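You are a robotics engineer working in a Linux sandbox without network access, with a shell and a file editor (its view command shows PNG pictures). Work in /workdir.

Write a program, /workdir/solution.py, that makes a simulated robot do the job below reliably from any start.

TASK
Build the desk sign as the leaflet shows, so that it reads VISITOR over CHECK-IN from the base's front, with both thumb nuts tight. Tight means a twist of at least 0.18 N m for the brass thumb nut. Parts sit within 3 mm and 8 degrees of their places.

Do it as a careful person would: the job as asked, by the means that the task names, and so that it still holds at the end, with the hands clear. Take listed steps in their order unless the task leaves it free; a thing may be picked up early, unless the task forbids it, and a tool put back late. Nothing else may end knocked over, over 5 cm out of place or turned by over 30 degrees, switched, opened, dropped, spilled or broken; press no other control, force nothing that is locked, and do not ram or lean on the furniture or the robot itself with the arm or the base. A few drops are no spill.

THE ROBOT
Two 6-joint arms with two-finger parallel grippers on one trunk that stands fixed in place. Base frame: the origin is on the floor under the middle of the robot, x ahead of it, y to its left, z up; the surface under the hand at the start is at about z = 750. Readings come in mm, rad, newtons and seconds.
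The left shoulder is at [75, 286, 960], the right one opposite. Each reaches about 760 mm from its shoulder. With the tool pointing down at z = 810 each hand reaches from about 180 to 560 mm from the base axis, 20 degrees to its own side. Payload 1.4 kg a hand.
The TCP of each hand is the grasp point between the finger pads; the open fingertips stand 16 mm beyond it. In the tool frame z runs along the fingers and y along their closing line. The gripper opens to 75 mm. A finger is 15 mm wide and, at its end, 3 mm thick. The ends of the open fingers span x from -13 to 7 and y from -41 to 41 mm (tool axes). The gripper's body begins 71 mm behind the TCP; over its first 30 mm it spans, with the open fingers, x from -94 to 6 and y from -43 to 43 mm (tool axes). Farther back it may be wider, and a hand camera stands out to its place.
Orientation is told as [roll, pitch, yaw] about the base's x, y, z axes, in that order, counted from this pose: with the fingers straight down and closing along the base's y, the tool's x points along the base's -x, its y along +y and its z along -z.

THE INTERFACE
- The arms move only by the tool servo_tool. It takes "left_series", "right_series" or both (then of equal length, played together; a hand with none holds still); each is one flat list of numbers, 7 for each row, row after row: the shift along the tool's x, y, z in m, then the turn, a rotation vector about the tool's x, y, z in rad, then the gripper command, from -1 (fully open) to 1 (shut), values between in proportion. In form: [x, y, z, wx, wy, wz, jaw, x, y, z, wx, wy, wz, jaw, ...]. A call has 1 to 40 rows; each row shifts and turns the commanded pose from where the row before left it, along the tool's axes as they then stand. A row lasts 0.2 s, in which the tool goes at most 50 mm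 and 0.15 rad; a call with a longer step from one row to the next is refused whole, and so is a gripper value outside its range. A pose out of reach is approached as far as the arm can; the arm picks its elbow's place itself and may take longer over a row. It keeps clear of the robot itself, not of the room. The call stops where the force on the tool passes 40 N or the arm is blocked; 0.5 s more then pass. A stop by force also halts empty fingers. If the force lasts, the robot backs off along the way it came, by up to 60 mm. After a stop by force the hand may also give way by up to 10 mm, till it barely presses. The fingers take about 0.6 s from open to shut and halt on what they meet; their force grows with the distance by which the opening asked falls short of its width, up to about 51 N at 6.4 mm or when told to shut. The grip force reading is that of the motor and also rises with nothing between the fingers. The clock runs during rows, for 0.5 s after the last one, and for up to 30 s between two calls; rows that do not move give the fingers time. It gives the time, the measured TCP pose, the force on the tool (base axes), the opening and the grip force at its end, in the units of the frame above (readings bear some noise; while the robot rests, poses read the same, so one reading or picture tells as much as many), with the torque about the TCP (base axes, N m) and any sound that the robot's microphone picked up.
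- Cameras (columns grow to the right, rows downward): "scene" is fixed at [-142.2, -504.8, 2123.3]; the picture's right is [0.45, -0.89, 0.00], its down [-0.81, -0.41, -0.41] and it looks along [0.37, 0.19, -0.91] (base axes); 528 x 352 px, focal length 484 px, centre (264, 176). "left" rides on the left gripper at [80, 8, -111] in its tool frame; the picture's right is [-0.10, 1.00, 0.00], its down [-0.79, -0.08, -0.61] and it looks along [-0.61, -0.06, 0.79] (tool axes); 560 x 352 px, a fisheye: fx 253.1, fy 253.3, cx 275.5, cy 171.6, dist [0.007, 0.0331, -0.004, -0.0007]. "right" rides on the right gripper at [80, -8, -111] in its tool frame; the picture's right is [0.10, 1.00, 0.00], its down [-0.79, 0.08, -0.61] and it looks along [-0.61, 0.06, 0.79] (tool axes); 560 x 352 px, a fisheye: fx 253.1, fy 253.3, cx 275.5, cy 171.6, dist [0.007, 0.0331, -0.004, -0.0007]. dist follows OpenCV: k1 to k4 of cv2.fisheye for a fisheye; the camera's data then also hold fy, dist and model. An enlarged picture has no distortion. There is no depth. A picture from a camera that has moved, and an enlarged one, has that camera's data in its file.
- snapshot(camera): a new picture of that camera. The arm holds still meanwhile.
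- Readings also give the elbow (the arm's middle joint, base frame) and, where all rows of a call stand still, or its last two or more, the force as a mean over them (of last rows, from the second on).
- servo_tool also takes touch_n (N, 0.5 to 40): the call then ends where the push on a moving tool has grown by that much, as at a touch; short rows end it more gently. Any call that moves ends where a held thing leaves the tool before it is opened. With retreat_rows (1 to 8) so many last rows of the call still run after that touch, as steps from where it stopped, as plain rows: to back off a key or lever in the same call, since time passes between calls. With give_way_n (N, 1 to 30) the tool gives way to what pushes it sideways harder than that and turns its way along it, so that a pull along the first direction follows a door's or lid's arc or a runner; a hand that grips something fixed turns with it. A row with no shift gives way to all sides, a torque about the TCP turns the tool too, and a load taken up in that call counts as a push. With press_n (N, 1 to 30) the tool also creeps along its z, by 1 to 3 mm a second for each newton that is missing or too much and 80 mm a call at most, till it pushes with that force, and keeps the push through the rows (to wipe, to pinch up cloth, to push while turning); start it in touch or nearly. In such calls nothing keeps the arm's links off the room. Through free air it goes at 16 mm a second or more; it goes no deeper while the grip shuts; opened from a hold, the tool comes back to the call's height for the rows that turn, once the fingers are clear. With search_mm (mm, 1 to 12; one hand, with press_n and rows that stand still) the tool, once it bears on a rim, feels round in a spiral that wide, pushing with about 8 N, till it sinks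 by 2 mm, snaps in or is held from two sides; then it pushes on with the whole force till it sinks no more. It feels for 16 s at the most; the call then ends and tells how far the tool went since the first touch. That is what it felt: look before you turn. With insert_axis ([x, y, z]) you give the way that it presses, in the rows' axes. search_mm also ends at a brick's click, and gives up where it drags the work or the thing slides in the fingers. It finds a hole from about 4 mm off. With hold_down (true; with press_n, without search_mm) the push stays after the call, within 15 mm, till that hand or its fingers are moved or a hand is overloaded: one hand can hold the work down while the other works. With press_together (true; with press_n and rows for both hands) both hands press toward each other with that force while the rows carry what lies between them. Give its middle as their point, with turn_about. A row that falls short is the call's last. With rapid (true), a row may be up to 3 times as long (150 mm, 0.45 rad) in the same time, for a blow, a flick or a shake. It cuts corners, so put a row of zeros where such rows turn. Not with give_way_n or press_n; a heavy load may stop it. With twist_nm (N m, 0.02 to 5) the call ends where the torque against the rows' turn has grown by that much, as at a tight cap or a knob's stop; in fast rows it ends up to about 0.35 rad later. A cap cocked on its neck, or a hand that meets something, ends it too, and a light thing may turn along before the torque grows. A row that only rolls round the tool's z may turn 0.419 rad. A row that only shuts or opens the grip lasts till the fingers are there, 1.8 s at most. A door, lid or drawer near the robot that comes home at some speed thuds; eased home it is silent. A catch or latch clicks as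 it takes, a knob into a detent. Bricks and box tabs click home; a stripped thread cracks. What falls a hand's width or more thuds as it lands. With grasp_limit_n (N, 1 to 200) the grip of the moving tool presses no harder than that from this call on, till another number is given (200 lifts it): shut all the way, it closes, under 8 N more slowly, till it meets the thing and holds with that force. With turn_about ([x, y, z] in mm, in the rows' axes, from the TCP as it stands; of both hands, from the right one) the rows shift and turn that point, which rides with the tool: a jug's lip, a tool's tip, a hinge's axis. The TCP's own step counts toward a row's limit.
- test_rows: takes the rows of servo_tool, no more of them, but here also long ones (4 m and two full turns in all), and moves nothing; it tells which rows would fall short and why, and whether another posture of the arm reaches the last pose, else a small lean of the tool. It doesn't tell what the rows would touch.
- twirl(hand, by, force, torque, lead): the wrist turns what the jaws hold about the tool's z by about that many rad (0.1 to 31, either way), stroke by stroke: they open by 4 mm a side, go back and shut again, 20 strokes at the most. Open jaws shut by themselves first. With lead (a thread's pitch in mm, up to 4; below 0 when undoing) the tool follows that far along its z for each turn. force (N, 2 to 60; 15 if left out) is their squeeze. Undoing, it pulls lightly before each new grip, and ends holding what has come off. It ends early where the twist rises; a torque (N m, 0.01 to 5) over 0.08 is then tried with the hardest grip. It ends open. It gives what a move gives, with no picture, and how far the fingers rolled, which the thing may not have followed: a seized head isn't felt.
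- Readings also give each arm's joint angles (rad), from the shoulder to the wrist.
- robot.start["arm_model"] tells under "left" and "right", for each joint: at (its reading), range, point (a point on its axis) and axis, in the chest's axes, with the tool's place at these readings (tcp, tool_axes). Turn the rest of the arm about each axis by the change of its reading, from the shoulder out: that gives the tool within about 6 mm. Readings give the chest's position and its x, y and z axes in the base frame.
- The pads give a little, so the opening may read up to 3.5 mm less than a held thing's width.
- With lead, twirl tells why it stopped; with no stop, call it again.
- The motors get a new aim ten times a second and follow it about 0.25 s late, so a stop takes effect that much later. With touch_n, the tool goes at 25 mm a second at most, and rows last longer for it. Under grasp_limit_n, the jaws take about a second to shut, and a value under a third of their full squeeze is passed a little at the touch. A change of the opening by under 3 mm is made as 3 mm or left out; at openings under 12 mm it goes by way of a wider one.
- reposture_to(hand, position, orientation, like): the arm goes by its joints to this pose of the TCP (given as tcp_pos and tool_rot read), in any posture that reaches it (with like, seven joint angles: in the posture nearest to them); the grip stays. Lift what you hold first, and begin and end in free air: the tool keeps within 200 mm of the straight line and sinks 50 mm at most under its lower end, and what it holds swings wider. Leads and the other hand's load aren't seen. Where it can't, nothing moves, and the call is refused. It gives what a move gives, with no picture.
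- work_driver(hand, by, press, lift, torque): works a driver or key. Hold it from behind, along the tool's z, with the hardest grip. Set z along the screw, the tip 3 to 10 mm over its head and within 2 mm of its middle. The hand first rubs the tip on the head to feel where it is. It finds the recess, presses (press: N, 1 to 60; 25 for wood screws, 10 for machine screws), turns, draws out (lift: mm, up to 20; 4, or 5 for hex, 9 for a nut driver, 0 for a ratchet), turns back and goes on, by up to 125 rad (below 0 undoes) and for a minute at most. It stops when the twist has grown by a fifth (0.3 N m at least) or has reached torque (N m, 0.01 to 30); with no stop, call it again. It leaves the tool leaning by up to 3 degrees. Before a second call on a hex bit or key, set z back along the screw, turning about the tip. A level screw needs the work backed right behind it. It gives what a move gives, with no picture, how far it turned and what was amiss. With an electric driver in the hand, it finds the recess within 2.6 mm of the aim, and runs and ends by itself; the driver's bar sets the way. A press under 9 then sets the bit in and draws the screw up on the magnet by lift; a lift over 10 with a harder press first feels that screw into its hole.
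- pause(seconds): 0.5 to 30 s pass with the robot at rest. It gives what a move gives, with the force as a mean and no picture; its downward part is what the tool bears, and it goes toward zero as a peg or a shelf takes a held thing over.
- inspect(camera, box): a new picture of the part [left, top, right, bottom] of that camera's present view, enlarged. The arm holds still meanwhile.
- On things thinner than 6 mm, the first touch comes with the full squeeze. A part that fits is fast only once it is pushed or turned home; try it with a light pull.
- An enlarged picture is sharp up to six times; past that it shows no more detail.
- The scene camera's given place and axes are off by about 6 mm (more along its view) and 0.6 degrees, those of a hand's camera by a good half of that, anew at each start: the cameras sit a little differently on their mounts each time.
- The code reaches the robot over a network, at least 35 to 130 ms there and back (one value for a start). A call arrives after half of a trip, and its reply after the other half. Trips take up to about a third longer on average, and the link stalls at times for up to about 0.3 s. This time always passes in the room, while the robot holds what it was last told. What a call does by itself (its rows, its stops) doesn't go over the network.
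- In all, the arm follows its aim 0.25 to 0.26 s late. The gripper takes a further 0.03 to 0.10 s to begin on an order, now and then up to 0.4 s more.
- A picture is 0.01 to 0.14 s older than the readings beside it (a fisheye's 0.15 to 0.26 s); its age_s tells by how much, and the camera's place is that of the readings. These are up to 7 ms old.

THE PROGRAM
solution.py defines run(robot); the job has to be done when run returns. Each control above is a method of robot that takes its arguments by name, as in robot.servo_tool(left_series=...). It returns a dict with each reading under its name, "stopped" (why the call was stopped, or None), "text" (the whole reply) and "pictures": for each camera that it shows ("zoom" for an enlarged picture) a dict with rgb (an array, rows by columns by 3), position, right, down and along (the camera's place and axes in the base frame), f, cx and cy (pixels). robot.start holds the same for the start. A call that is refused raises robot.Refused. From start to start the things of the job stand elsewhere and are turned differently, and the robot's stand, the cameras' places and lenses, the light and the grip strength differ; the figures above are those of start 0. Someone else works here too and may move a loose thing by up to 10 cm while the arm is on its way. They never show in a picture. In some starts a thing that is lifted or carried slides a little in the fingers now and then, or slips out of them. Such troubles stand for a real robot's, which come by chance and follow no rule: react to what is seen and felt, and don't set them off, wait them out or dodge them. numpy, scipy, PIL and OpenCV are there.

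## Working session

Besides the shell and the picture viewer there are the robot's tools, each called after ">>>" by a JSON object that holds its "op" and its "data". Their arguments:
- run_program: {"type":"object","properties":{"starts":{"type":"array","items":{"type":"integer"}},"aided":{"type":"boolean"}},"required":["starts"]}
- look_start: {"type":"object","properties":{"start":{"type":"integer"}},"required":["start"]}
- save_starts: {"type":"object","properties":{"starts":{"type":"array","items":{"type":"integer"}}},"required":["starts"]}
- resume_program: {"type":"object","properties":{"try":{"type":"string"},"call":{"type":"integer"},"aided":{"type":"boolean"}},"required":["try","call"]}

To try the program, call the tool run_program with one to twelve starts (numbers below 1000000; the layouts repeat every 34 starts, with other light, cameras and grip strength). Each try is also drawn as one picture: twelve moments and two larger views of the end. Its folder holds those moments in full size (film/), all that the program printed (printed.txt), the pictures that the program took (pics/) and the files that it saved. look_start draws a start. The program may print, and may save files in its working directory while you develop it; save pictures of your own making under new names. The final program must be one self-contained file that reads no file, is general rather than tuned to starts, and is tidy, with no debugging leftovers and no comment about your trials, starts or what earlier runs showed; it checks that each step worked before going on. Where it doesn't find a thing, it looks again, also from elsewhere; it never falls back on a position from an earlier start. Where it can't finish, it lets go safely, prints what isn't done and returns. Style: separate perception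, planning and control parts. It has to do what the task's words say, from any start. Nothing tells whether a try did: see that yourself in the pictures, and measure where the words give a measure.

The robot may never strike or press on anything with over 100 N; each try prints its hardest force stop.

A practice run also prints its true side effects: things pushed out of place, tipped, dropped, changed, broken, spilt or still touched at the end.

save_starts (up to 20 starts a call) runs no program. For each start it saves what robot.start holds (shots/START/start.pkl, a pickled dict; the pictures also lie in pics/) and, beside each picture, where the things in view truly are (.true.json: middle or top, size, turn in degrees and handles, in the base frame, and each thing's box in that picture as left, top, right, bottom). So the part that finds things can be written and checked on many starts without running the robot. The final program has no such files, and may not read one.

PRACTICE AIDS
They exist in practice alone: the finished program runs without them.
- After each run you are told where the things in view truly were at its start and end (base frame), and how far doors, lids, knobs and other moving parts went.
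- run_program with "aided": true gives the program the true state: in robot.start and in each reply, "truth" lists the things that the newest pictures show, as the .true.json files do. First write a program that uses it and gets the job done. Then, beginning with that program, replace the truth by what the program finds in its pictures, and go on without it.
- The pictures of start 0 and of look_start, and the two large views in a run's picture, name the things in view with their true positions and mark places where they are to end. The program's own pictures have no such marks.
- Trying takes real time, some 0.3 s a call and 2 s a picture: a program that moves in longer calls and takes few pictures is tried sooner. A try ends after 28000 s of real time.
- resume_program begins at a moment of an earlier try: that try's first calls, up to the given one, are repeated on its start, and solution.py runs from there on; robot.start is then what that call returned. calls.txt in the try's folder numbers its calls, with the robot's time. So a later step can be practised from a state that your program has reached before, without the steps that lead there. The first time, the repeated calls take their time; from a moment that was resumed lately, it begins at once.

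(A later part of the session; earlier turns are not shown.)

```bash
cd /workdir && cat src/90_worker.py src/95_job.py
```

```text
# ======================================================================================
# Control: both hands at the desk
# ======================================================================================

class Worker:
    """Looks around and moves things. One hand works at a time; the other is parked."""

    def __init__(self, robot):
        self.hands = {side: Hand(robot, side) for side in ("right", "left")}
        self.arms = [hand.arm for hand in self.hands.values()]
        self.active, self.scene, self.lookouts = self.hands["right"], None, {}
        self.doubtful, self.stuck_with, self.surveys, self.tried = [], None, 0, Tried([], [])

    def park(self, hand):
        self._go(hand, read_posture(hand.arm, PARKED[hand.side]))

    def _go(self, hand, posture):
        gaps = {hand.gap, (1 - hand.jaw) / 2 * MAX_GAP} if hand.held is None else {hand.gap}
        points, route = np.concatenate([gripper_points(gap) for gap in set(map(round, gaps))]), [posture]
        if hand.held is not None:
            points = np.r_[points, load_points(hand.held, hand.grip)]
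        if self.scene is not None:
            route = plan_route(hand.arm, hand.joints, posture, points, Obstacles(self.scene.things(hand.held)))
        if route is None:
            raise Trouble(f"the {hand.side} arm finds no way")
        hand.follow(route, 0.6 * FAST if isinstance(hand.held, Rail) else FAST)

    def travel(self, hand, posture):
        if hand is not self.active:
            self.park(self.active)
            self.active = hand
        self._go(hand, posture)

    def reach(self, hand, tool):
        self.travel(hand, hand.posture_for(tool))
        hand.trim(tool, 5.0, 2)

    def survey(self):
        """Pictures of the whole desk, by arm."""
        pictures = {hand.arm: [] for hand in self.hands.values()}
        for hand in (self.hands["left"], self.hands["right"]):
            hand.aim_gap(MAX_GAP)
            for posture in survey_postures(hand.arm, self.surveys):
                self.travel(hand, posture)
                pictures[hand.arm].append(hand.look())
        self.surveys += 1
        return pictures

    def get_bearings(self):
        """Find all things, and with their help the arms' errors."""
        surveys = self.survey()
        for hand in self.hands.values():
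            hand.arm.assume(Arm.TYPICAL)
            hand.white = balance_white(surveys[hand.arm])
            for picture in surveys[hand.arm]:
                picture.white = hand.white
                picture.update()
        self.scene = Scene(surveys)
        for hand in self.hands.values():
            hand.lens.update()
            self.lookouts[hand] = Lookouts(hand.arm, hand.lens, self.scene.base)

    def look_at(self, targets):
        """Go where most of the targets can be seen; gives the hand and the targets in view."""
        def choice(hand):
            score, posture, shown = self.lookouts[hand].choose(targets, self.scene, hand.joints)
            return score - 2 * (hand is not self.active), hand, posture, shown

        if not targets:
            return self.active, []
        _, hand, posture, shown = max(map(choice, self.hands.values()), key=lambda found: found[0])
        if shown:
            hand.aim_gap(MAX_GAP)
            self.travel(hand, posture)
        return hand, shown

    def look_around(self, thing, place, count, size=None):
        """Pictures of a place from several sides; with a size, enlarged ones of that much."""
        pictures = []
        for _ in range(count):
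            hand, shown = self.look_at([spot_target(thing, place, 6.0, [p.eye for p in pictures])])
            if shown:
                pictures.append(hand.zoom(place + box_corners([-size] * 3, [size] * 3)) if size else hand.look())
        return pictures

    def search(self, kind, place=None):
        """Look for lacking things of a kind around a place, and then everywhere."""
        if place is not None and kind is not Rail:
            self.scene.update(self.look_around(None, np.r_[place[:2], DESK + 30], 5))
        if self.scene.lacks(kind):
            self.scene.update(sum(self.survey().values(), []))

    def study(self, thing):
        """Find out from close pictures how a tile or nut lies."""
        pictures = self.look_around(thing, thing.place, 3, thing.radius + 6)
        fit, found = fit_at(type(thing), pictures, thing.place, self.scene.things(thing), wobble=UNSURE)
        if fit < 0.5:
            raise Trouble(f"{thing.name} can't be made out", thing)
        thing.pose = found.pose_like(thing.pose)
        thing.pose = grounded(thing)

    def read_letters(self, tiles):
        """Read the letters of these tiles, as far as their faces can be seen."""
        used = {tile: [] for tile in tiles}
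        while True:
            hand, shown = self.look_at([face_target(tile, eyes) for tile, eyes in used.items()
                                        if tile.letter is None and len(eyes) < 4])
            if not shown:
                return
            for tile, *_ in shown:
                picture = hand.zoom(tile.corners)
                used[tile].append(picture.eye)
                letter, upside_down = read_face(tile, picture, self.scene.things(tile))
                if letter == "" or (letter and upside_down):
                    tile.pose = tile.pose @ HALF_TURNS[letter == ""]
                tile.letter = letter or None

    def pick(self, hand, thing, grasp):
        """Take a thing up, after making sure that it is still there."""
        def hover():
            tool = thing.pose @ grasp.entry
            hand.aim_gap(grasp.gap)
            self.reach(hand, backed(tool, leeway(hand.arm, tool, backed, APPROACHES)))

        self.tried.takings.append(thing.pose @ grasp.entry)
        hover()
        self.doubtful.append(thing)
        if not self.scene.confirm(thing, [hand.zoom(thing.corners, 90) if isinstance(thing, Nut) else hand.look()]):
            if not self.scene.confirm(thing, self.look_around(thing, thing.place, 2, thing.radius + 6)):
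                raise Trouble(f"{thing.name} is not where it was")
            hover()
        tool = thing.pose @ grasp.entry
        hand.line(backed(tool, 30))
        hand.trim(backed(tool, 30), 3.0, 2)
        hand.line(tool)
        if hand.trim(tool, 1.2) > 6:
            raise Trouble(f"the fingers don't get around {thing.name}")
        hand.take(thing, grasp)
        if self.scene.on_posts(thing):
            return Mounting(hand, self.scene).lift_off()
        hand.lift()
        try:
            hand.find_held(self.scene.things(thing))
        except Trouble:
            if hand.holds:
                hand.line(tool, pace=6)
                hand.release()
            raise

    def set_down(self, hand, plan, stage=None):
        """Leave the held thing on the desk."""
        thing = hand.held
        for _ in range(3):
            stage = stage or plan.stage_for(hand.arm, hand.grasp)
            tool = stage.release @ hand.grasp.tool
            self.tried.leavings.append(tool)
            self.reach(hand, raised(tool, leeway(hand.arm, tool, raised, LIFTS) or LIFTS[0]))
            hand.measure([self.scene.stand])
            tool = stage.release @ hand.grasp.tool
            if np.isfinite(grasp_cost(hand.arm, raised(tool, 3), hand.grasp, plan.obstacles, 0.0)):
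                break
            stage = None
        else:
            raise Trouble(f"{thing.name} can't be set down")
        hand.line(raised(tool, 4), pace=10)
        hand.trim(raised(tool, 4), 1.5, 1)
        hand.push([(raised(tool, -2), NO_FORCE)], hand.grip[:3, 3], 3)
        thing.pose = stage.rest
        hand.release()
        self.trust(thing)

    def lay_down(self, hand):
        """Leave the held thing on the bare desk, however it then comes to lie."""
        thing, grasp = hand.held, hand.grasp
        points = np.r_[gripper_points(grasp.gap), load_points(thing, hand.grip)]
        obstacles = Obstacles(self.scene.things(thing))
        axes = grasp.tool[:3, :3] if isinstance(thing, Rail) else FINGERS_DOWN
        for (_, spot), yaw in itertools.product(free_spots(self.scene, thing, ()), np.arange(0, 360, 30) * DEG):
            tool = frame(rot_z(yaw) @ axes, spot)
            tool = raised(tool, DESK + 8 - transform(tool, points)[:, 2].min())
            if obstacles.clearance(transform(tool, points)) > 7 and grasp_cost(hand.arm, tool, grasp, obstacles) < np.inf:
                self.reach(hand, raised(tool, leeway(hand.arm, tool, raised, LIFTS)))
                hand.line(raised(tool, -7), pace=4)
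                thing.pose = hand.tool @ hand.grip
                return hand.release()
        raise Trouble(f"there is no place for {thing.name}")

    def trust(self, thing):
        """A thing that was handled is where it is thought to be."""
        self.doubtful = [other for other in self.doubtful if other is not thing]

    def handle(self, thing, goal=None, direct=True, shunned=()):
        """Take a thing up, and leave it at a stage unless the grasp suits the goal. Gives
        whether it could be taken at all."""
        if isinstance(thing, Nut) or (isinstance(thing, Tile) and not settled(thing.pose)[1]):
            self.study(thing)
        plan = Transfer(self.scene, thing, self.arms, self.tried, goal, shunned)
        found = plan.first_hold(direct)
        if found is None:
            return False
        arm, grasp, alias, stage = found
        hand, thing.pose = self.hands[arm.side], thing.pose @ alias
        self.pick(hand, thing, grasp)
        if stage is not None:
            self.set_down(hand, plan, stage)
        return True

    def advance(self, thing, goal=None, direct=True):
        """Handle a thing, or else a neighbour that hinders the hand."""
        if not (self.handle(thing, goal, direct)
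                or any(self.handle(other, shunned=[thing]) for other in self.scene.neighbours(thing))):
            raise Trouble(f"there is no way to take {thing.name}", thing)

    def fetch(self, thing, goal):
        """Get a thing into a grasp that suits a goal; gives the hand that holds it."""
        for other in self.scene.in_the_way():
            if other is not thing and not self.scene.on_posts(other):
                self.advance(other)
        for _ in range(6):
            self.advance(thing, goal)
            if self.active.held is thing:
                return self.active
        raise Trouble(f"{thing.name} doesn't get into a suitable grasp", thing)

    def free_hand(self):
        """After a trouble: put down what is still held, unless it is on the posts, where it can
        stay, and get the hand clear."""
        hand, thing = self.active, self.active.held
        if thing is not None:
            thing.pose = hand.tool @ hand.grip
        if not hand.holds or self.scene.on_posts(thing):
            hand.release()
            hand.anchor()
        elif self.stuck_with is thing:
            self.lay_down(hand)
        else:
            self.stuck_with = thing
            hand.relax()
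            hand.lift()
            hand.anchor()
            self.set_down(hand, Transfer(self.scene, thing, [], self.tried))
        self.stuck_with = None

    def recover(self):
        """Get the hand clear and find again what may have moved."""
        self.free_hand()
        while self.doubtful:
            thing = self.doubtful[-1]
            if thing is self.scene.base:
                self.scene.find_sign(sum(self.survey().values(), []))
            else:
                self.scene.forget(thing)
                self.search(type(thing), thing.place)
            self.trust(thing)


# ======================================================================================
# The job
# ======================================================================================

class Job(Worker):
    """The leaflet's steps. Each is checked; it is due until it has passed, and again if the
    part that it built in turns out not to be there."""

    MOST_TROUBLES = 10

    def __init__(self, robot):
        super().__init__(robot)
        self.passed = {}
        self.steps = [("finding the parts", self.get_bearings),
                      *self.row_steps(LOWER_ROW, "lower"), ("the slotted rail", self.put_rail, True),
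                      *self.row_steps(UPPER_ROW, "upper"), ("the top rail", self.put_rail, False)]
        for side, post in zip(("right", "left"), Base.posts):
            self.steps += [(f"starting the {side} nut", self.start_nut, post),
                           (f"tightening the {side} nut", self.tighten_nut, post)]

    def row_steps(self, row, name):
        return [(f"tile {letter} in slot {index + 1} of the {name} row", self.put_tile, row, index)
                for index, letter in enumerate(row)]

    def steps_due(self):
        return [step for step in self.steps
                if step[0] not in self.passed or self.passed[step[0]] not in [None, *self.scene.built]]

    def host_of(self, row):
        return next(thing for thing in [self.scene.base, *self.scene.built] if getattr(thing, "row", "") == row)

    def tiles_in(self, host):
        seats = np.array([Slot(host, index).seat[:3, 3] for index in range(len(host.row))])
        return [thing for thing in self.scene.built if np.linalg.norm(seats - thing.place, axis=1).min() < 5]

    def tile_with(self, letter, goal):
        """A loose tile with this letter; tiles that can't be read where they lie are moved."""
        def effort(tile):
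            return np.linalg.norm(tile.place - self.scene.base.place)

        for _ in range(8):
            if not any(tile.letter == letter for tile in self.scene.all_loose(Tile)):
                self.read_letters(self.scene.all_loose(Tile))
            found, unread = ([t for t in self.scene.all_loose(Tile) if t.letter == k] for k in (letter, None))
            if found:
                return min(found, key=effort)
            if unread:
                tile = min(unread, key=effort)
                self.study(tile)
                self.read_letters([tile])
                if tile.letter is None:
                    self.advance(tile, goal, direct=False)
            elif self.scene.lacks(Tile):
                self.search(Tile)
            else:
                for tile in self.scene.all_loose(Tile):
                    tile.letter = None
        raise Trouble(f"no tile {letter} is found")

    def put_tile(self, row, index):
        host, hand = self.host_of(row), self.hands["right"]
        slots = [Slot(host, index, side) for side in (-1, 1)]
        for tile in self.tiles_in(host):
            if (tile.place - slots[0].seat[:3, 3]) @ host.pose[:3, 1] < 0:
                self.scene.loosen(tile)
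        obstacles = Obstacles(self.scene.things(*self.scene.all_loose(Tile), *self.scene.in_the_way()))

        @functools.lru_cache(maxsize=None)
        def goal(arm, grasp):
            return min(slot.cost(arm, grasp, obstacles) for slot in slots) if arm is hand.arm else np.inf

        tile = self.tile_with(row[index], goal)
        self.fetch(tile, goal)
        seating = Seating(hand, host, index, self.scene)
        self.reach(hand, seating.tool(Seating.HIGH))
        seating.run()
        self.scene.build_in(tile, Slot(host, index).seat)
        hand.release()
        self.check_tiles([tile], host)
        self.trust(tile)
        return tile

    def check_tiles(self, tiles, host):
        """See from the front that these tiles show their letters and sit in their slots."""
        used, doubts = {tile: [] for tile in tiles}, Counter()
        while used:
            hand, shown = self.look_at([face_target(tile, eyes) for tile, eyes in used.items() if doubts[tile] < 5])
            if not shown:
                tile = next(iter(used))
                raise Trouble(f"tile {tile.letter} doesn't sit in its slot", tile)
            for tile, *_ in shown:
                picture = hand.zoom(transform(tile.pose, box_corners((-20, -40, -34), (20, 40, 24))))
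                used[tile].append(picture.eye)
                sits = self.scene.sits(tile, host, picture)
                doubts[tile] += 1 if sits is None else 2
                if sits:
                    del used[tile]

    def put_rail(self, slotted):
        """Check the row of tiles once more, and cover it."""
        hand, base = self.hands["right"], self.scene.base
        if not any(rail.slotted == slotted for rail in self.scene.all_loose(Rail)):
            self.search(Rail)
            raise Trouble("a rail is not found")
        host = self.host_of(LOWER_ROW if slotted else UPPER_ROW)
        self.check_tiles(self.tiles_in(host), host)
        rail = next(rail for rail in self.scene.all_loose(Rail) if rail.slotted == slotted)
        seat = base.pose @ shift(0, 0, rail.seat)
        obstacles = Obstacles(self.scene.things(rail, *self.scene.in_the_way()))

        def goal(arm, grasp):
            return rail_cost(arm, grasp, rail, base, obstacles) if arm is hand.arm else np.inf

        if np.abs(rail.corners - transform(seat, rail.solids[0].corners)).max() > 2.5:
            self.fetch(rail, goal)
            mounting = Mounting(hand, self.scene)
            self.reach(hand, mounting.beside(15))
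            mounting.run()
            hand.release()
        self.scene.build_in(rail, seat)
        if not all(self.is_down(rail, np.array([*post, rail.height]), post) for post in Base.posts):
            raise Trouble("the rail doesn't sit on its seat", rail)
        self.trust(rail)
        return rail

    def is_down(self, thing, point, post):
        """Whether a point of a part on a post is seen at its place, in one of a few views."""
        base, eyes = self.scene.base, []
        points = transform(base.pose, box_corners((-20, -20, 10), (20, 20, 150)) + (*post, 0))
        ahead = transform(thing.pose, point) - 22 * base.pose[:3, 0]
        for _ in range(3):
            hand, _ = self.look_at([Target(thing, ahead[None], -base.pose[:3, 0], (0.35, 1.0), eyes, 12 * DEG)])
            picture = hand.zoom(points)
            eyes.append(picture.eye)
            if abs(self.scene.rise(thing, point, base, picture)) < 2.5:
                return True
        return False

    def start_nut(self, post):
        tip = transform(self.scene.base.pose, (*post, POST_TIP))
        if not self.scene.all_loose(Nut):
            self.search(Nut)
            raise Trouble("a thumb nut is not found")
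        nut = min(self.scene.all_loose(Nut), key=lambda nut: np.linalg.norm(nut.place - tip))
        if not self.scene.on_posts(nut):
            hand = self.fetch(nut, functools.lru_cache(maxsize=None)(functools.partial(nut_cost, tip=tip)))
            threading = Threading(hand, post, self.scene)
            self.reach(hand, threading.tool(NUT_HOVER, threading.yaws[0]))
            threading.run()
            hand.release()
        self.scene.build_in(nut, self.scene.base.pose @ shift(*post, POST_TIP))
        self.trust(nut)
        return nut

    def tighten_nut(self, post):
        seat = self.scene.base.pose @ shift(*post, NUT_SEAT)
        nut = min(self.scene.built, key=lambda thing: np.linalg.norm(thing.place - seat[:3, 3]))
        screwing = max((Screwing(hand, post, self.scene, nut) for hand in self.hands.values()),
                       key=lambda screwing: len(screwing.yaws) + 3 * (screwing.hand is self.active))
        screwing.hand.aim_gap(screwing.OPEN)
        self.reach(screwing.hand, screwing.above())
        screwing.run()
        screwing.hand.release()
        nut.pose = seat
        if not self.is_down(nut, np.zeros(3), post):
            raise Trouble("the nut doesn't sit on the rail")

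    def work(self):
        """Do the steps that are due; gives the trouble at which it gives up, if any."""
        troubles, shaken = Counter(), False
        while self.steps_due():
            name, action, *arguments = self.steps_due()[0]
            try:
                if shaken and self.scene is not None:
                    self.recover()
                else:
                    self.passed[name] = action(*arguments)
                    self.tried = Tried([], [])
                shaken = False
            except Exception as trouble:
                troubles[name] += 1
                if troubles[name] >= self.MOST_TROUBLES:
                    return trouble
                bumped = isinstance(trouble, Bump) and self.scene and self.scene.base
                self.doubtful += filter(None, [getattr(trouble, "thing", None), bumped])
                shaken = True
        return None

    def leave(self):
        """Let go of what is held and take both hands out of the way."""
        for hand in (self.active, *self.hands.values()):
            try:
                if hand.held is not None:
                    self.free_hand()
                self.park(hand)
            except Exception as trouble:
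                print(f"The {hand.side} hand stays where it is: {trouble}.")


def run(robot):
    job = Job(robot)
    trouble = job.work()
    job.leave()
    if trouble is None:
        print("The sign reads VISITOR over CHECK-IN, and both thumb nuts are tight.")
    else:
        print(f"Not done ({trouble}):", "; ".join(step[0] for step in job.steps_due()))
```

```bash
cd /workdir && cat src/80_hand.py src/60_scene.py; cat q45.py; cat mk.sh; cat e8.py
```

```text
# ======================================================================================
# Control: one hand
# ======================================================================================

HALF_BAND = np.array([0.004, 0.015, 0.015, 0.010, 0.012, 0.011])
TRIM_GAIN = np.array([1.0, 1.0, 0.7, 0.75, 1.0, 1.0])
STIFFNESS = np.array([80.0, 80.0, 80.0, 10.0, 10.0, 10.0]) * 1000
ROW_SHIFT, ROW_TURN, MAX_ROWS, FAST = 45.0, 0.14, 40, 60.0
STOPS = {"left the tool": Slip, "force": Bump, "blocked": Bump}


class Hand:
    """Moves one arm. Its joints stop short of their command by a friction band, so each
    command is sent that far beyond its goal; the bands are learned on the way."""

    def __init__(self, robot, side):
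        self.robot, self.side = robot, side
        self.reading = robot.start
        read = self.read_pose()
        self.arm = Arm(side, inverse(read) @ camera_pose(robot.start["pictures"][side]))
        self.command = self.joints
        self.band, self.anchored, self.strain = HALF_BAND.copy(), np.zeros(6), 0.0
        self.jaw, self.white = -1.0, np.zeros(3, np.float32)
        self.lens = Picture(robot.start["pictures"][side], self.arm, self.command, self.gap, self.white)
        self.held, self.grip, self.width = None, None, 0.0

    def read_pose(self):
        axes = Rotation.from_euler("xyz", self.reading[self.side + "_tool_rot"]).as_matrix()
        return frame(axes @ FINGERS_DOWN, self.reading[self.side + "_tcp_pos"])

    @property
    def joints(self):
        return self.arm.backward(self.read_pose())

    @property
    def preload(self):
        return preload_of(self.command, self.joints)

    @property
    def tool(self):
        return self.arm.true_tool(self.joints, self.preload)

    @property
    def gap(self):
        return self.reading[self.side + "_finger_gap"]

    @property
    def twist(self):
        """The torque against a clockwise turn about the vertical, with the joints' friction."""
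        return self.reading[self.side + "_moment"][2]

    @property
    def grasp(self):
        return Grasp(inverse(self.grip), self.width, 0.0)

    @property
    def holds(self):
        return self.held is not None and self.width - 4 < self.gap < self.width + 2.5

    def look(self):
        data = self.robot.snapshot(camera=self.side)["pictures"][self.side]
        return Picture(data, self.arm, self.command, self.gap, self.white)

    def zoom(self, points, least=60.0):
        """An enlarged picture that holds these points."""
        pixels = self.lens.seen_from(self.joints).project(points)
        size = np.array(self.lens.rgb.shape[1::-1])
        half = np.clip(np.ptp(pixels, axis=0).max() / 2 + 8, least / 2, size[1] / 2)
        middle = np.clip((pixels.min(0) + pixels.max(0)) / 2, half, size - half)
        box = np.r_[middle - half, middle + half].round().tolist()
        data = self.robot.inspect(camera=self.side, box=box)["pictures"]["zoom"]
        return Picture(data, self.arm, self.command, self.gap, self.white)

    def send(self, commands, rest=1, **options):
        """Play one row for each joint command, and some rows that stand still."""
        poses = [self.arm.forward(joints) for joints in [self.command, *commands]]
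        steps = [inverse(a) @ b for a, b in zip(poses, poses[1:])] + [np.eye(4)] * rest
        rows = np.array([[*(step[:3, 3] / 1000), *rotation_vector(step), self.jaw] for step in steps])
        for first in range(0, len(rows), MAX_ROWS):
            series = {self.side + "_series": rows[first:first + MAX_ROWS].ravel().tolist()}
            try:
                self.reading = self.robot.servo_tool(**series, **options)
                stopped = self.reading["stopped"] or ("short" in self.reading["text"] and "it fell short")
            except self.robot.Refused as refusal:
                stopped = refusal
            if stopped:
                self.command, self.anchored, self.strain = self.joints, np.zeros(6), 0.0
                kind = next((kind for words, kind in STOPS.items() if words in str(stopped)), Trouble)
                raise kind(f"the {self.side} arm stopped: {stopped}")
        self.command = commands[-1] if len(commands) else self.command

    def _rows_to(self, start, end, pace):
        """Commands from one to another in steps that a row can make."""
        for count in itertools.count(1):
            commands = np.linspace(start, end, count + 1)
            poses = [self.arm.forward(joints) for joints in commands]
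            steps = np.array([difference(a, b) for a, b in zip(poses, poses[1:])])
            turn, move = np.linalg.norm(steps.reshape(-1, 2, 3), axis=2).max(0)
            if turn < ROW_TURN and move < ROW_SHIFT and (np.abs(end - start) * LEVERS).max() < pace * count:
                return list(commands[1:])

    def follow(self, postures, pace=FAST, dwell=1, strains=None, least=0.2):
        """Go through these postures, in a straight line of the joints from each to the next.

        With strains, the commands lie that much farther still, to push on something. In free
        air the joints come to rest a band short of the command; that tells where the command
        is, and how wide the bands are."""
        commands, here, free = [self.command], self.joints, strains is None
        lead, run = self.command - here - self.strain, np.zeros(6)
        for posture, strain in zip(postures, [0.0] * len(postures) if free else strains):
            step = posture - here
            moving = np.abs(step) * LEVERS > np.where(step * lead >= self.band * np.abs(step) / 2, 0, least)
            posture = np.where(moving, posture, here)
            turned = np.where(moving, np.sign(step) * self.band, lead)
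            if np.abs(turned - lead).max() > 0.004:
                commands += self._rows_to(commands[-1], here + turned + self.strain, FAST)
            commands += self._rows_to(commands[-1], posture + turned + strain, pace)
            commands += commands[-1:] * dwell
            run = np.where(moving & (run * step < 0), 0, run) + posture - here
            here, lead, self.strain = posture, turned, strain
        before = self.joints
        self.send(commands[1:], (4 if pace > FAST / 2 else 2) - dwell)
        if free:
            way = np.sign(lead)
            slid = (np.abs(run) > 0.015) | ((self.joints - before) * way * LEVERS > 0.4)
            short = (self.command - self.joints) * way - self.band
            self.band = self.band + 0.15 * np.clip(short, -0.01, 0.01) * (self.anchored == -way)
            self.anchored = np.where(slid, way, 0)
            stuck = np.clip(self.command - self.joints, -self.band, self.band)
            self.command = self.joints + np.where(slid, way * self.band, stuck)

    def posture_for(self, tool):
        """The joints for a true pose, with the backlash of the way there."""
        joints = self.arm.joints_for(tool, self.preload, 0.0)
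        if joints is None:
            raise Trouble("a pose is out of reach")
        moving = np.abs(joints - self.joints) > 0.001
        preload = np.where(moving, np.sign(joints - self.joints), self.preload)
        better = self.arm.joints_for(tool, preload, 0.0)
        return joints if better is None else better

    def line(self, *goals, pace=15.0):
        """Go through true poses in straight lines."""
        postures = []
        for start, goal in zip([self.tool, *goals], goals):
            twist = difference(start, goal)
            count = int(max(np.linalg.norm(twist[3:]) / 14, np.linalg.norm(twist[:3]) / 0.1)) + 1
            postures += [self.posture_for(nudged(start, twist * (k + 1) / count)) for k in range(count)]
        self.follow(postures, pace, dwell=0)

    def push(self, stages, point, pace=4.0):
        """Go through true poses while a point of the tool pushes with a force; stages are
        pairs of a pose and a force."""
        postures = [self.posture_for(tool) for tool, _ in stages]
        strains = [self.arm.point_rates(joints, point) @ force / STIFFNESS
                   for joints, (_, force) in zip(postures, stages)]
        self.follow(postures, pace, dwell=0, strains=strains, least=0.7)

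    def trim(self, goal, within=1.0, tries=5):
        """Bring the tool to a true pose near by; gives the error left. Small steps scatter, so a
        little more error will do after each try."""
        for attempt in range(tries + 1):
            twist = difference(self.tool, goal)
            error = max(np.linalg.norm(twist[3:]), 60 * np.linalg.norm(twist[:3]))
            if error < within * (1 + 0.3 * attempt) or attempt == tries:
                return error
            step = self.posture_for(goal) - self.joints
            miss = np.abs(step) * LEVERS
            self.follow([self.joints + TRIM_GAIN * step * (miss > 0.5 * min(within, miss.max()))], dwell=0)

    def relax(self):
        """Take the push out of the joints."""
        self.send(self._rows_to(self.command, self.joints, FAST), rest=0)
        self.anchored, self.strain = np.zeros(6), 0.0

    def anchor(self):
        """Move every joint a little, upward, to learn where its command is."""
        self.follow([self.joints - 0.03 * np.r_[np.sign(self.joints[0]), 1, 1, np.sign(self.joints[3:])]])

    def aim_gap(self, gap):
        """The fingers go to this gap during the next move."""
        self.jaw = float(np.clip(1 - 2 * gap / MAX_GAP, -1, 1))

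    def open(self, gap):
        self.aim_gap(gap)
        self.send([], rest=2)

    def shut(self, squeeze=200):
        self.aim_gap(0)
        self.send([], rest=2, grasp_limit_n=squeeze)

    def take(self, thing, grasp):
        """Shut on a thing; the pads centre it and turn it square to themselves."""
        self.shut()
        self.held, self.width = thing, grasp.width
        off = inverse(self.tool) @ thing.pose @ grasp.entry
        self.grip = twist_frame(np.r_[rotation_vector(off), off[:3, 3]] * (0, 1, 0, 1, 0, 1)) @ inverse(grasp.tool)
        if not self.holds:
            raise Trouble(f"{thing.name} is not between the fingers")
        thing.pinched = np.abs(grasp.tool[:3, 1]).argmax()

    def find_held(self, others, *points):
        """A picture of the held thing and of these points, and the grip that it shows; other
        things may hide a part of it."""
        thing = self.held
        if not self.holds:
            raise Trouble(f"{thing.name} is no longer between the fingers")
        thing.pose = self.tool @ self.grip
        picture = self.look() if isinstance(thing, Rail) else self.zoom(np.concatenate([thing.corners, *points]), 130)
        return picture, find_in_hand(thing, self.grip, picture, others)

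    def measure(self, others, *points):
        """Correct the grip by such a picture; gives the picture."""
        picture, self.grip = self.find_held(others, *points)
        return picture

    def release(self):
        """Open gently and draw the fingers back."""
        self.relax()
        if self.jaw == 1:
            self.open(self.gap + 18)
        if self.held is not None:
            self.held.pinched = None
        self.held = None
        self.withdraw()

    def lift(self):
        self.line(raised(self.tool, leeway(self.arm, self.tool, raised, (*LIFTS, 10))))

    def withdraw(self):
        """Go back along the fingers, or else upward, as far as the arm can."""
        tool = self.tool
        for move, distances in ((backed, APPROACHES), (raised, LIFTS), (backed, (20, 10))):
            if distance := leeway(self.arm, tool, move, distances):
                return self.line(move(tool, distance), pace=20)


# ======================================================================================
# Perception: the scene
# ======================================================================================

PART_COUNTS = {Tile: len(LOWER_ROW + UPPER_ROW), Nut: 2, Rail: 2}
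ON_SPOT = np.r_[1e-5, 1e-5, 1 * DEG, 3.0, 3.0, 1.0]


class Scene:
    """What is on the desk: the base, other things that stay, loose parts and built-in parts."""

    def __init__(self, surveys):
        """Fit the arms and all things to the pictures of both arms, the leading arm's first."""
        fingers, bases = zip(*(calibrate_arm(arm, pictures) for arm, pictures in surveys.items()))
        if None in bases:
            raise Trouble("the base is not seen")
        self.base, self.loose, self.built = bases[0], [], []
        for arm, base in zip(surveys, bases):
            arm.carry(self.base.pose @ inverse(base.pose))
        pictures = sum(surveys.values(), [])
        for picture in pictures:
            picture.update()
        self.trays = find_trays(pictures)
        self.fixtures = [*self.trays, *filter(None, [find_leaflet(pictures, self.base)])]
        self.loose += find_rails(pictures, self.base)
        self.loose += find_loose(Tile, pictures, self.things())
        fitted = [self.base, *self.loose]
        for reach in (3, 2):
            sightings = sight_all(pictures, fitted, reach, self.fixtures)
            adjust([*fingers, *sightings], {thing: resting(thing) for thing in fitted}, list(surveys))
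        self.loose += find_loose(Nut, pictures, self.things())
        for tile in self.all_loose(Tile):
            guess_face(tile, pictures, self.things(tile))
        self.stand = Stand(np.eye(4))
        refine(self.stand, pictures, [], (20, 10, 5, 3), ON_LEVEL, 1500)
        self.extent = ConvexHull(np.concatenate(
            [thing.corners for thing in [self.base, *self.trays, *self.loose]])[:, :2]).equations
        self.cradles = [self._cradle_under(rail) for rail in self.all_loose(Rail)]
        self.fixtures += [self.stand, *self.cradles]

    def _cradle_under(self, rail):
        yaw = np.arctan(np.tan(heading(rail.pose[:3, 0])))
        return Cradle(frame(rot_z(yaw), (*rail.place[:2], DESK)) @ shift(Cradle.lanes[not rail.slotted], 0, 0))

    def things(self, *without):
        return [t for t in [self.base, *self.fixtures, *self.loose, *self.built] if t not in without]

    def all_loose(self, kind):
        return [thing for thing in self.loose if isinstance(thing, kind)]

    def lacks(self, kind):
        return sum(isinstance(thing, kind) for thing in self.things()) < PART_COUNTS[kind]

    def in_the_way(self):
        """The loose things that lie where the sign is being built."""
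        room = Solid.box((-36, -HALF_LENGTH - 2, BASE_TOP - 2), (36, HALF_LENGTH + 2, POST_TIP))
        return [t for t in self.loose if room.distance(transform(inverse(self.base.pose), t.corners)).min() < 0]

    def on_posts(self, thing):
        """Whether a post passes through a thing."""
        axes = np.array([(*post, height) for post in Base.posts for height in np.arange(BASE_TOP, POST_TIP + 1, 2)])
        return not isinstance(thing, Tile) and thing.distance(transform(self.base.pose, axes)).min() < 0

    def neighbours(self, thing):
        """The loose tiles and nuts near a thing, the nearest first."""
        near = [t for t in self.loose if t is not thing and not isinstance(t, Rail) and thing.distance(t.place) < 110]
        return sorted(near, key=lambda other: thing.distance(other.place))

    def forget(self, thing):
        self.loose = [t for t in self.loose if t is not thing]
        self.built = [t for t in self.built if t is not thing]

    def loosen(self, thing):
        self.forget(thing)
        self.loose.append(thing)

    def build_in(self, thing, pose):
        self.forget(thing)
        self.built.append(thing)
        thing.pose = pose

    def gone(self, pictures, views):
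        """The loose things whose colour is missing where they should be."""
        def is_gone(thing):
            core = transform(thing.pose, thing.core)
            count, share = poll(pictures, thing.colour, core, 400.0, self.things(thing))
            return count.mean() >= 0.8 * views and share[count > 0].mean() < 0.55

        return [thing for thing in self.loose if is_gone(thing)]

    def update(self, pictures):
        """Forget what is gone, and find what is lacking."""
        for thing in self.gone(pictures, 2):
            self.forget(thing)
        for slotted in {True, False} - {thing.slotted for thing in self.things() if isinstance(thing, Rail)}:
            arguments = Rail(None, slotted), pictures, self.base, self.things()
            self.loose += find_on_posts(*arguments) or find_stray_rail(*arguments)
        for tile in self._find_new(Tile, pictures):
            guess_face(tile, pictures, self.things())
            self.loose.append(tile)
        if self.lacks(Nut):
            self.loose += find_on_posts(Nut(None), pictures, self.base, self.things())
            self.loose += self._find_new(Nut, pictures)

    def _find_new(self, kind, pictures):
        """The tiles, or the nuts, that lie on the desk or on the sign and aren't known yet."""
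        def is_borne(thing):
            return (thing.corners[:, 2].min() < DESK + 35
                    or any(part.distance(thing.place) < thing.radius for part in [self.base, *self.built]))

        heights = LOW_SPOTS + HIGH_SPOTS * bool(self.built)
        found = find_loose(kind, pictures, self.things(), least=0.45, wobble=UNSURE, heights=heights)
        for thing in found:
            thing.pose = grounded(thing)
        return list(filter(is_borne, found))

    def find_sign(self, pictures):
        """Find the base anew; what is built on it goes along."""
        sign = [self.base, *self.built]
        places = [inverse(self.base.pose) @ thing.pose for thing in sign]

        def move_to(pose):
            for thing, place in zip(sign, places):
                thing.pose = pose @ place

        def fit_from(pose):
            for reach in (14, 8, 4, 2):
                move_to(pose)
                fit, pose = refine(self.base, pictures, self.built, [reach], ON_LEVEL, 650), self.base.pose
            return fit, pose

        starts = [base.pose for base in (self.base, find_base(pictures)) if base is not None]
        move_to(max(map(fit_from, starts), key=lambda result: result[0])[1])

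    def confirm(self, thing, pictures):
        """Whether close pictures show a loose thing about where it was; if so, correct its place."""
        yaw_shows = np.hypot(*thing.pose[:2, 2]) if isinstance(thing, Nut) else 1.0
        seen, spread = copy.copy(thing), np.r_[1e-5, 1e-5, 1e-5 + 6 * DEG * yaw_shows, 9.0, 9.0, 0.5]
        fit = refine(seen, pictures, self.things(thing), (7, 4, 2), spread, wobble=UNSURE)
        turn, move = np.linalg.norm(difference(thing.pose, seen.pose).reshape(2, 3), axis=1)
        if fit < 0.5 or turn > 12 * DEG or move > 10:
            return False
        thing.pose = seen.pose
        return True

    def expected(self, thing, host, picture, suspect=None):
        """The pose that a part of the sign should have for the camera that took this picture. The
        host tells it; if too little of that shows, the base or a rail other than the suspect one."""
        guides = [part for part in [*self.built[::-1], self.base] if isinstance(part, (Base, Rail))]
        for guide in dict.fromkeys(part for part in [host, *guides] if part is not suspect):
            seen = copy.copy(guide)
            if refine(seen, [picture], self.things(guide), (4, 2, 1), ON_SPOT) > 0.3:
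                return seen.pose @ inverse(guide.pose) @ thing.pose
        raise Trouble("the sign is not seen where it should be", self.base)

    def as_seen(self, host, picture):
        """A copy of the base or of a built-in rail, placed as it lies for that camera."""
        seen = copy.copy(host)
        seen.pose = self.expected(host, host, picture)
        return seen

    def sits(self, tile, host, picture):
        """Whether a built-in tile shows its letter at the right place; None if it can't be seen."""
        offset = letter_offset(tile.letter, self.expected(tile, host, picture), picture, self.things(tile))
        return None if offset is None else bool(np.all(np.abs(offset) <= (2.5, 5.0)))

    def rise(self, thing, point, host, picture):
        """How far a point of a built-in part is seen over its place; inf if the part isn't there."""
        seen = copy.copy(thing)
        seen.pose = expected = self.expected(thing, host, picture, suspect=thing)
        lever = max(np.linalg.norm(point), 60.0)
        spread = np.r_[2.0 / lever, 1 * DEG, 0.5 / lever, 0.5, 2.0, 3.0]
        fit = refine(seen, [picture], self.things(thing), (6, 3, 1.5), spread)
        return (transform(seen.pose, point) - transform(expected, point))[2] if fit > 0.4 else np.inf


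def find_in_hand(thing, grip, picture, others):
    """Where a held thing is in the tool's frame. It may have slid along the pads; the farther,
    the better that has to explain the picture."""
    def fit_from(slide, reaches, scale):
        thing.pose = picture.tool @ twist_frame(slide) @ grip
        turn, aside = thing.slack
        spread = np.r_[turn, scale * DEG, turn, scale, aside, scale]
        fit = refine(thing, [picture], others, reaches, spread_along(picture.tool, spread))
        change = difference(picture.tool @ grip, thing.pose)
        turned, moved = np.linalg.norm(change[:3]) / DEG, np.linalg.norm(change[3:])
        return fit - thing.steadiness * (turned + moved) - 0.025 * scale, fit, thing.pose

    found = [fit_from(np.zeros(6), (3, 2, 1), 1.0)]
    if found[0][1] < 0.7:
        found += [fit_from(np.array([0, turn * DEG, 0, x, 0, z]), (6, 3, 2, 1), 3.0)
                  for turn in (0, -15, 15) for x, z in ((0, 0), (-6, 0), (6, 0), (0, -6), (0, 6), (0, 12))]
    _, fit, thing.pose = max(found, key=lambda result: result[0])
    if fit < 0.35:
        raise Trouble(f"{thing.name} is not seen in the hand")
    return inverse(picture.tool) @ thing.pose
from jb import *
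from sol import *
from collections import Counter
def why(arm, tool, grasp, obstacles, things, needed=TIGHT):
    if tool[2,2]>STEEPEST: return 'flat',-9
    raw=arm.rough_joints(tool)
    if np.isnan(raw).any(): return 'far',-9
    joints = arm.joints_for(tool, margin=0.02 + 0.015 * needed)
    if joints is None: 
        k=np.minimum(raw - JOINT_LOW, JOINT_HIGH - raw).argmin(); return f'joint{k}' if np.minimum(raw - JOINT_LOW, JOINT_HIGH - raw).min()<.06 else 'bend', arm.room(raw)
    opened, closed = gripper_points(grasp.gap), gripper_points(round(grasp.width))
    reading = arm.forward(joints) @ inverse(tool)
    def hit(way,pts):
        P=transform(way,pts); c={type(t).__name__:Obstacles([t]).clearance(P+0) for t in things}; c['desk']=P[:,2].min()-DESK-1e-6
        c['guard']=Stand.solids[0].distance(transform(reading@way, pts)).min() - GUARD
        k=min(c,key=c.get); return k,c[k]
    k,c=hit(tool,opened)
    if c<=needed: return 'at '+k,c
    if not obstacles.allow_links(arm, joints): return 'links',0
    back, lift = leeway(arm, tool, backed, APPROACHES), leeway(arm, tool, raised, LIFTS)
    if not back: return 'noback',c
    if not lift: return 'nolift',c
    for n,(way, points) in enumerate([*((backed(tool, share * back), opened) for share in (0.2, 0.45, 0.7, 1)), *((raised(tool, share * lift), closed) for share in (0, 0.5, 1))]):
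        k,c2=hit(way,points); c=min(c,c2)
        if c2<=needed: return ('back ' if n<4 else 'lift ')+k,c2
    return 'OK',c
def study(job,thing,sides=('right',),mk=True,top=3):
    sc=job.scene; things=[t for t in sc.things(thing) if t.distance(thing.place)<200]; ob=Obstacles(sc.things(thing)); R={}
    for side in sides:
        arm=job.hands[side].arm
        for g0 in GRASPS[type(thing)]:
            for g in [g0]+(makeshifts(g0,thing) if mk else []):
                for al in thing.aliases:
                    tool=thing.pose@al@g.entry
                    if tool[2,2]>STEEPEST: continue
                    w,c=why(arm,tool,g,ob,things); R.setdefault(w,[]).append((c,side,g,tool))
    for w,L in sorted(R.items()):
        L.sort(key=lambda r:-r[0]); print(w,len(L))
        for c,side,g,tool in L[:top]: print(f'     {c:.2f} {side} w{g.width:.0f} z{tool[:3,2].round(2)} x{tool[:3,0].round(2)} tip{(transform(tool,(0,0,16))-thing.place).round()} c{g.cost:.1f}', job.hands[side].arm.rough_joints(tool).round(2))
if __name__=='__main__':
    job=jload(sys.argv[1]); p=np.array(list(map(float,sys.argv[2:4])))
    t=min(job.scene.loose,key=lambda t:np.linalg.norm(t.place[:2]-p)); print(t.pose.round(2), job.scene.stand.pose[:3,3].round(1), heading(job.scene.stand.pose[:3,0])/DEG, job.hands['right'].arm.zeroing)
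    study(job,t,top=2)
#!/bin/bash
cd /workdir; cat devx.py devlog.py $1 > v/_extra.py; python build.py v/_extra.py; python -c "import ast;ast.parse(open('solution.py').read())"
LIMIT, RESUME, MAXTR = 4500, None, 8
class Enough(BaseException): pass
def run(robot):
    res = RESUME.get(start_number()) if RESUME else None
    job = begin(robot, res); t0 = PX[0].t; n = [0]
    if not res:
        shots = []; wrap(Hand, 'look', None, lambda r, c, h: shots.append(r) if job.scene is None else None)
        def keep0(r, c, s):
            for p in shots: p.masks = {}
            dump(dict(scene=job.scene, arms={k: h.arm for k, h in job.hands.items()}, survey=shots), 'survey0.pkl')
        wrap(Worker, 'read_letters', lambda s, t: (keep0(0, 0, s), shots.clear()) if shots else None)
    def check(s, *a):
        if PX[0].t - t0 > LIMIT: raise Enough()
    for name in ('put_tile', 'put_rail', 'start_nut', 'tighten_nut'): wrap(Job, name, check)
    def count(s):
        n[0] += 1
        if n[0] > MAXTR: raise Enough()
    wrap(Job, 'recover', count)
    try:
        trouble = job.work(); job.leave()
        print('trouble:', trouble)
    except Enough:
        pass
    except Exception:
        log(traceback.format_exc()); print(traceback.format_exc()[-500:])
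    due = job.steps_due()
    print(f't {PX[0].t:.0f} recoveries {n[0]} due {len(due)}', due[0][0] if due else '')
```

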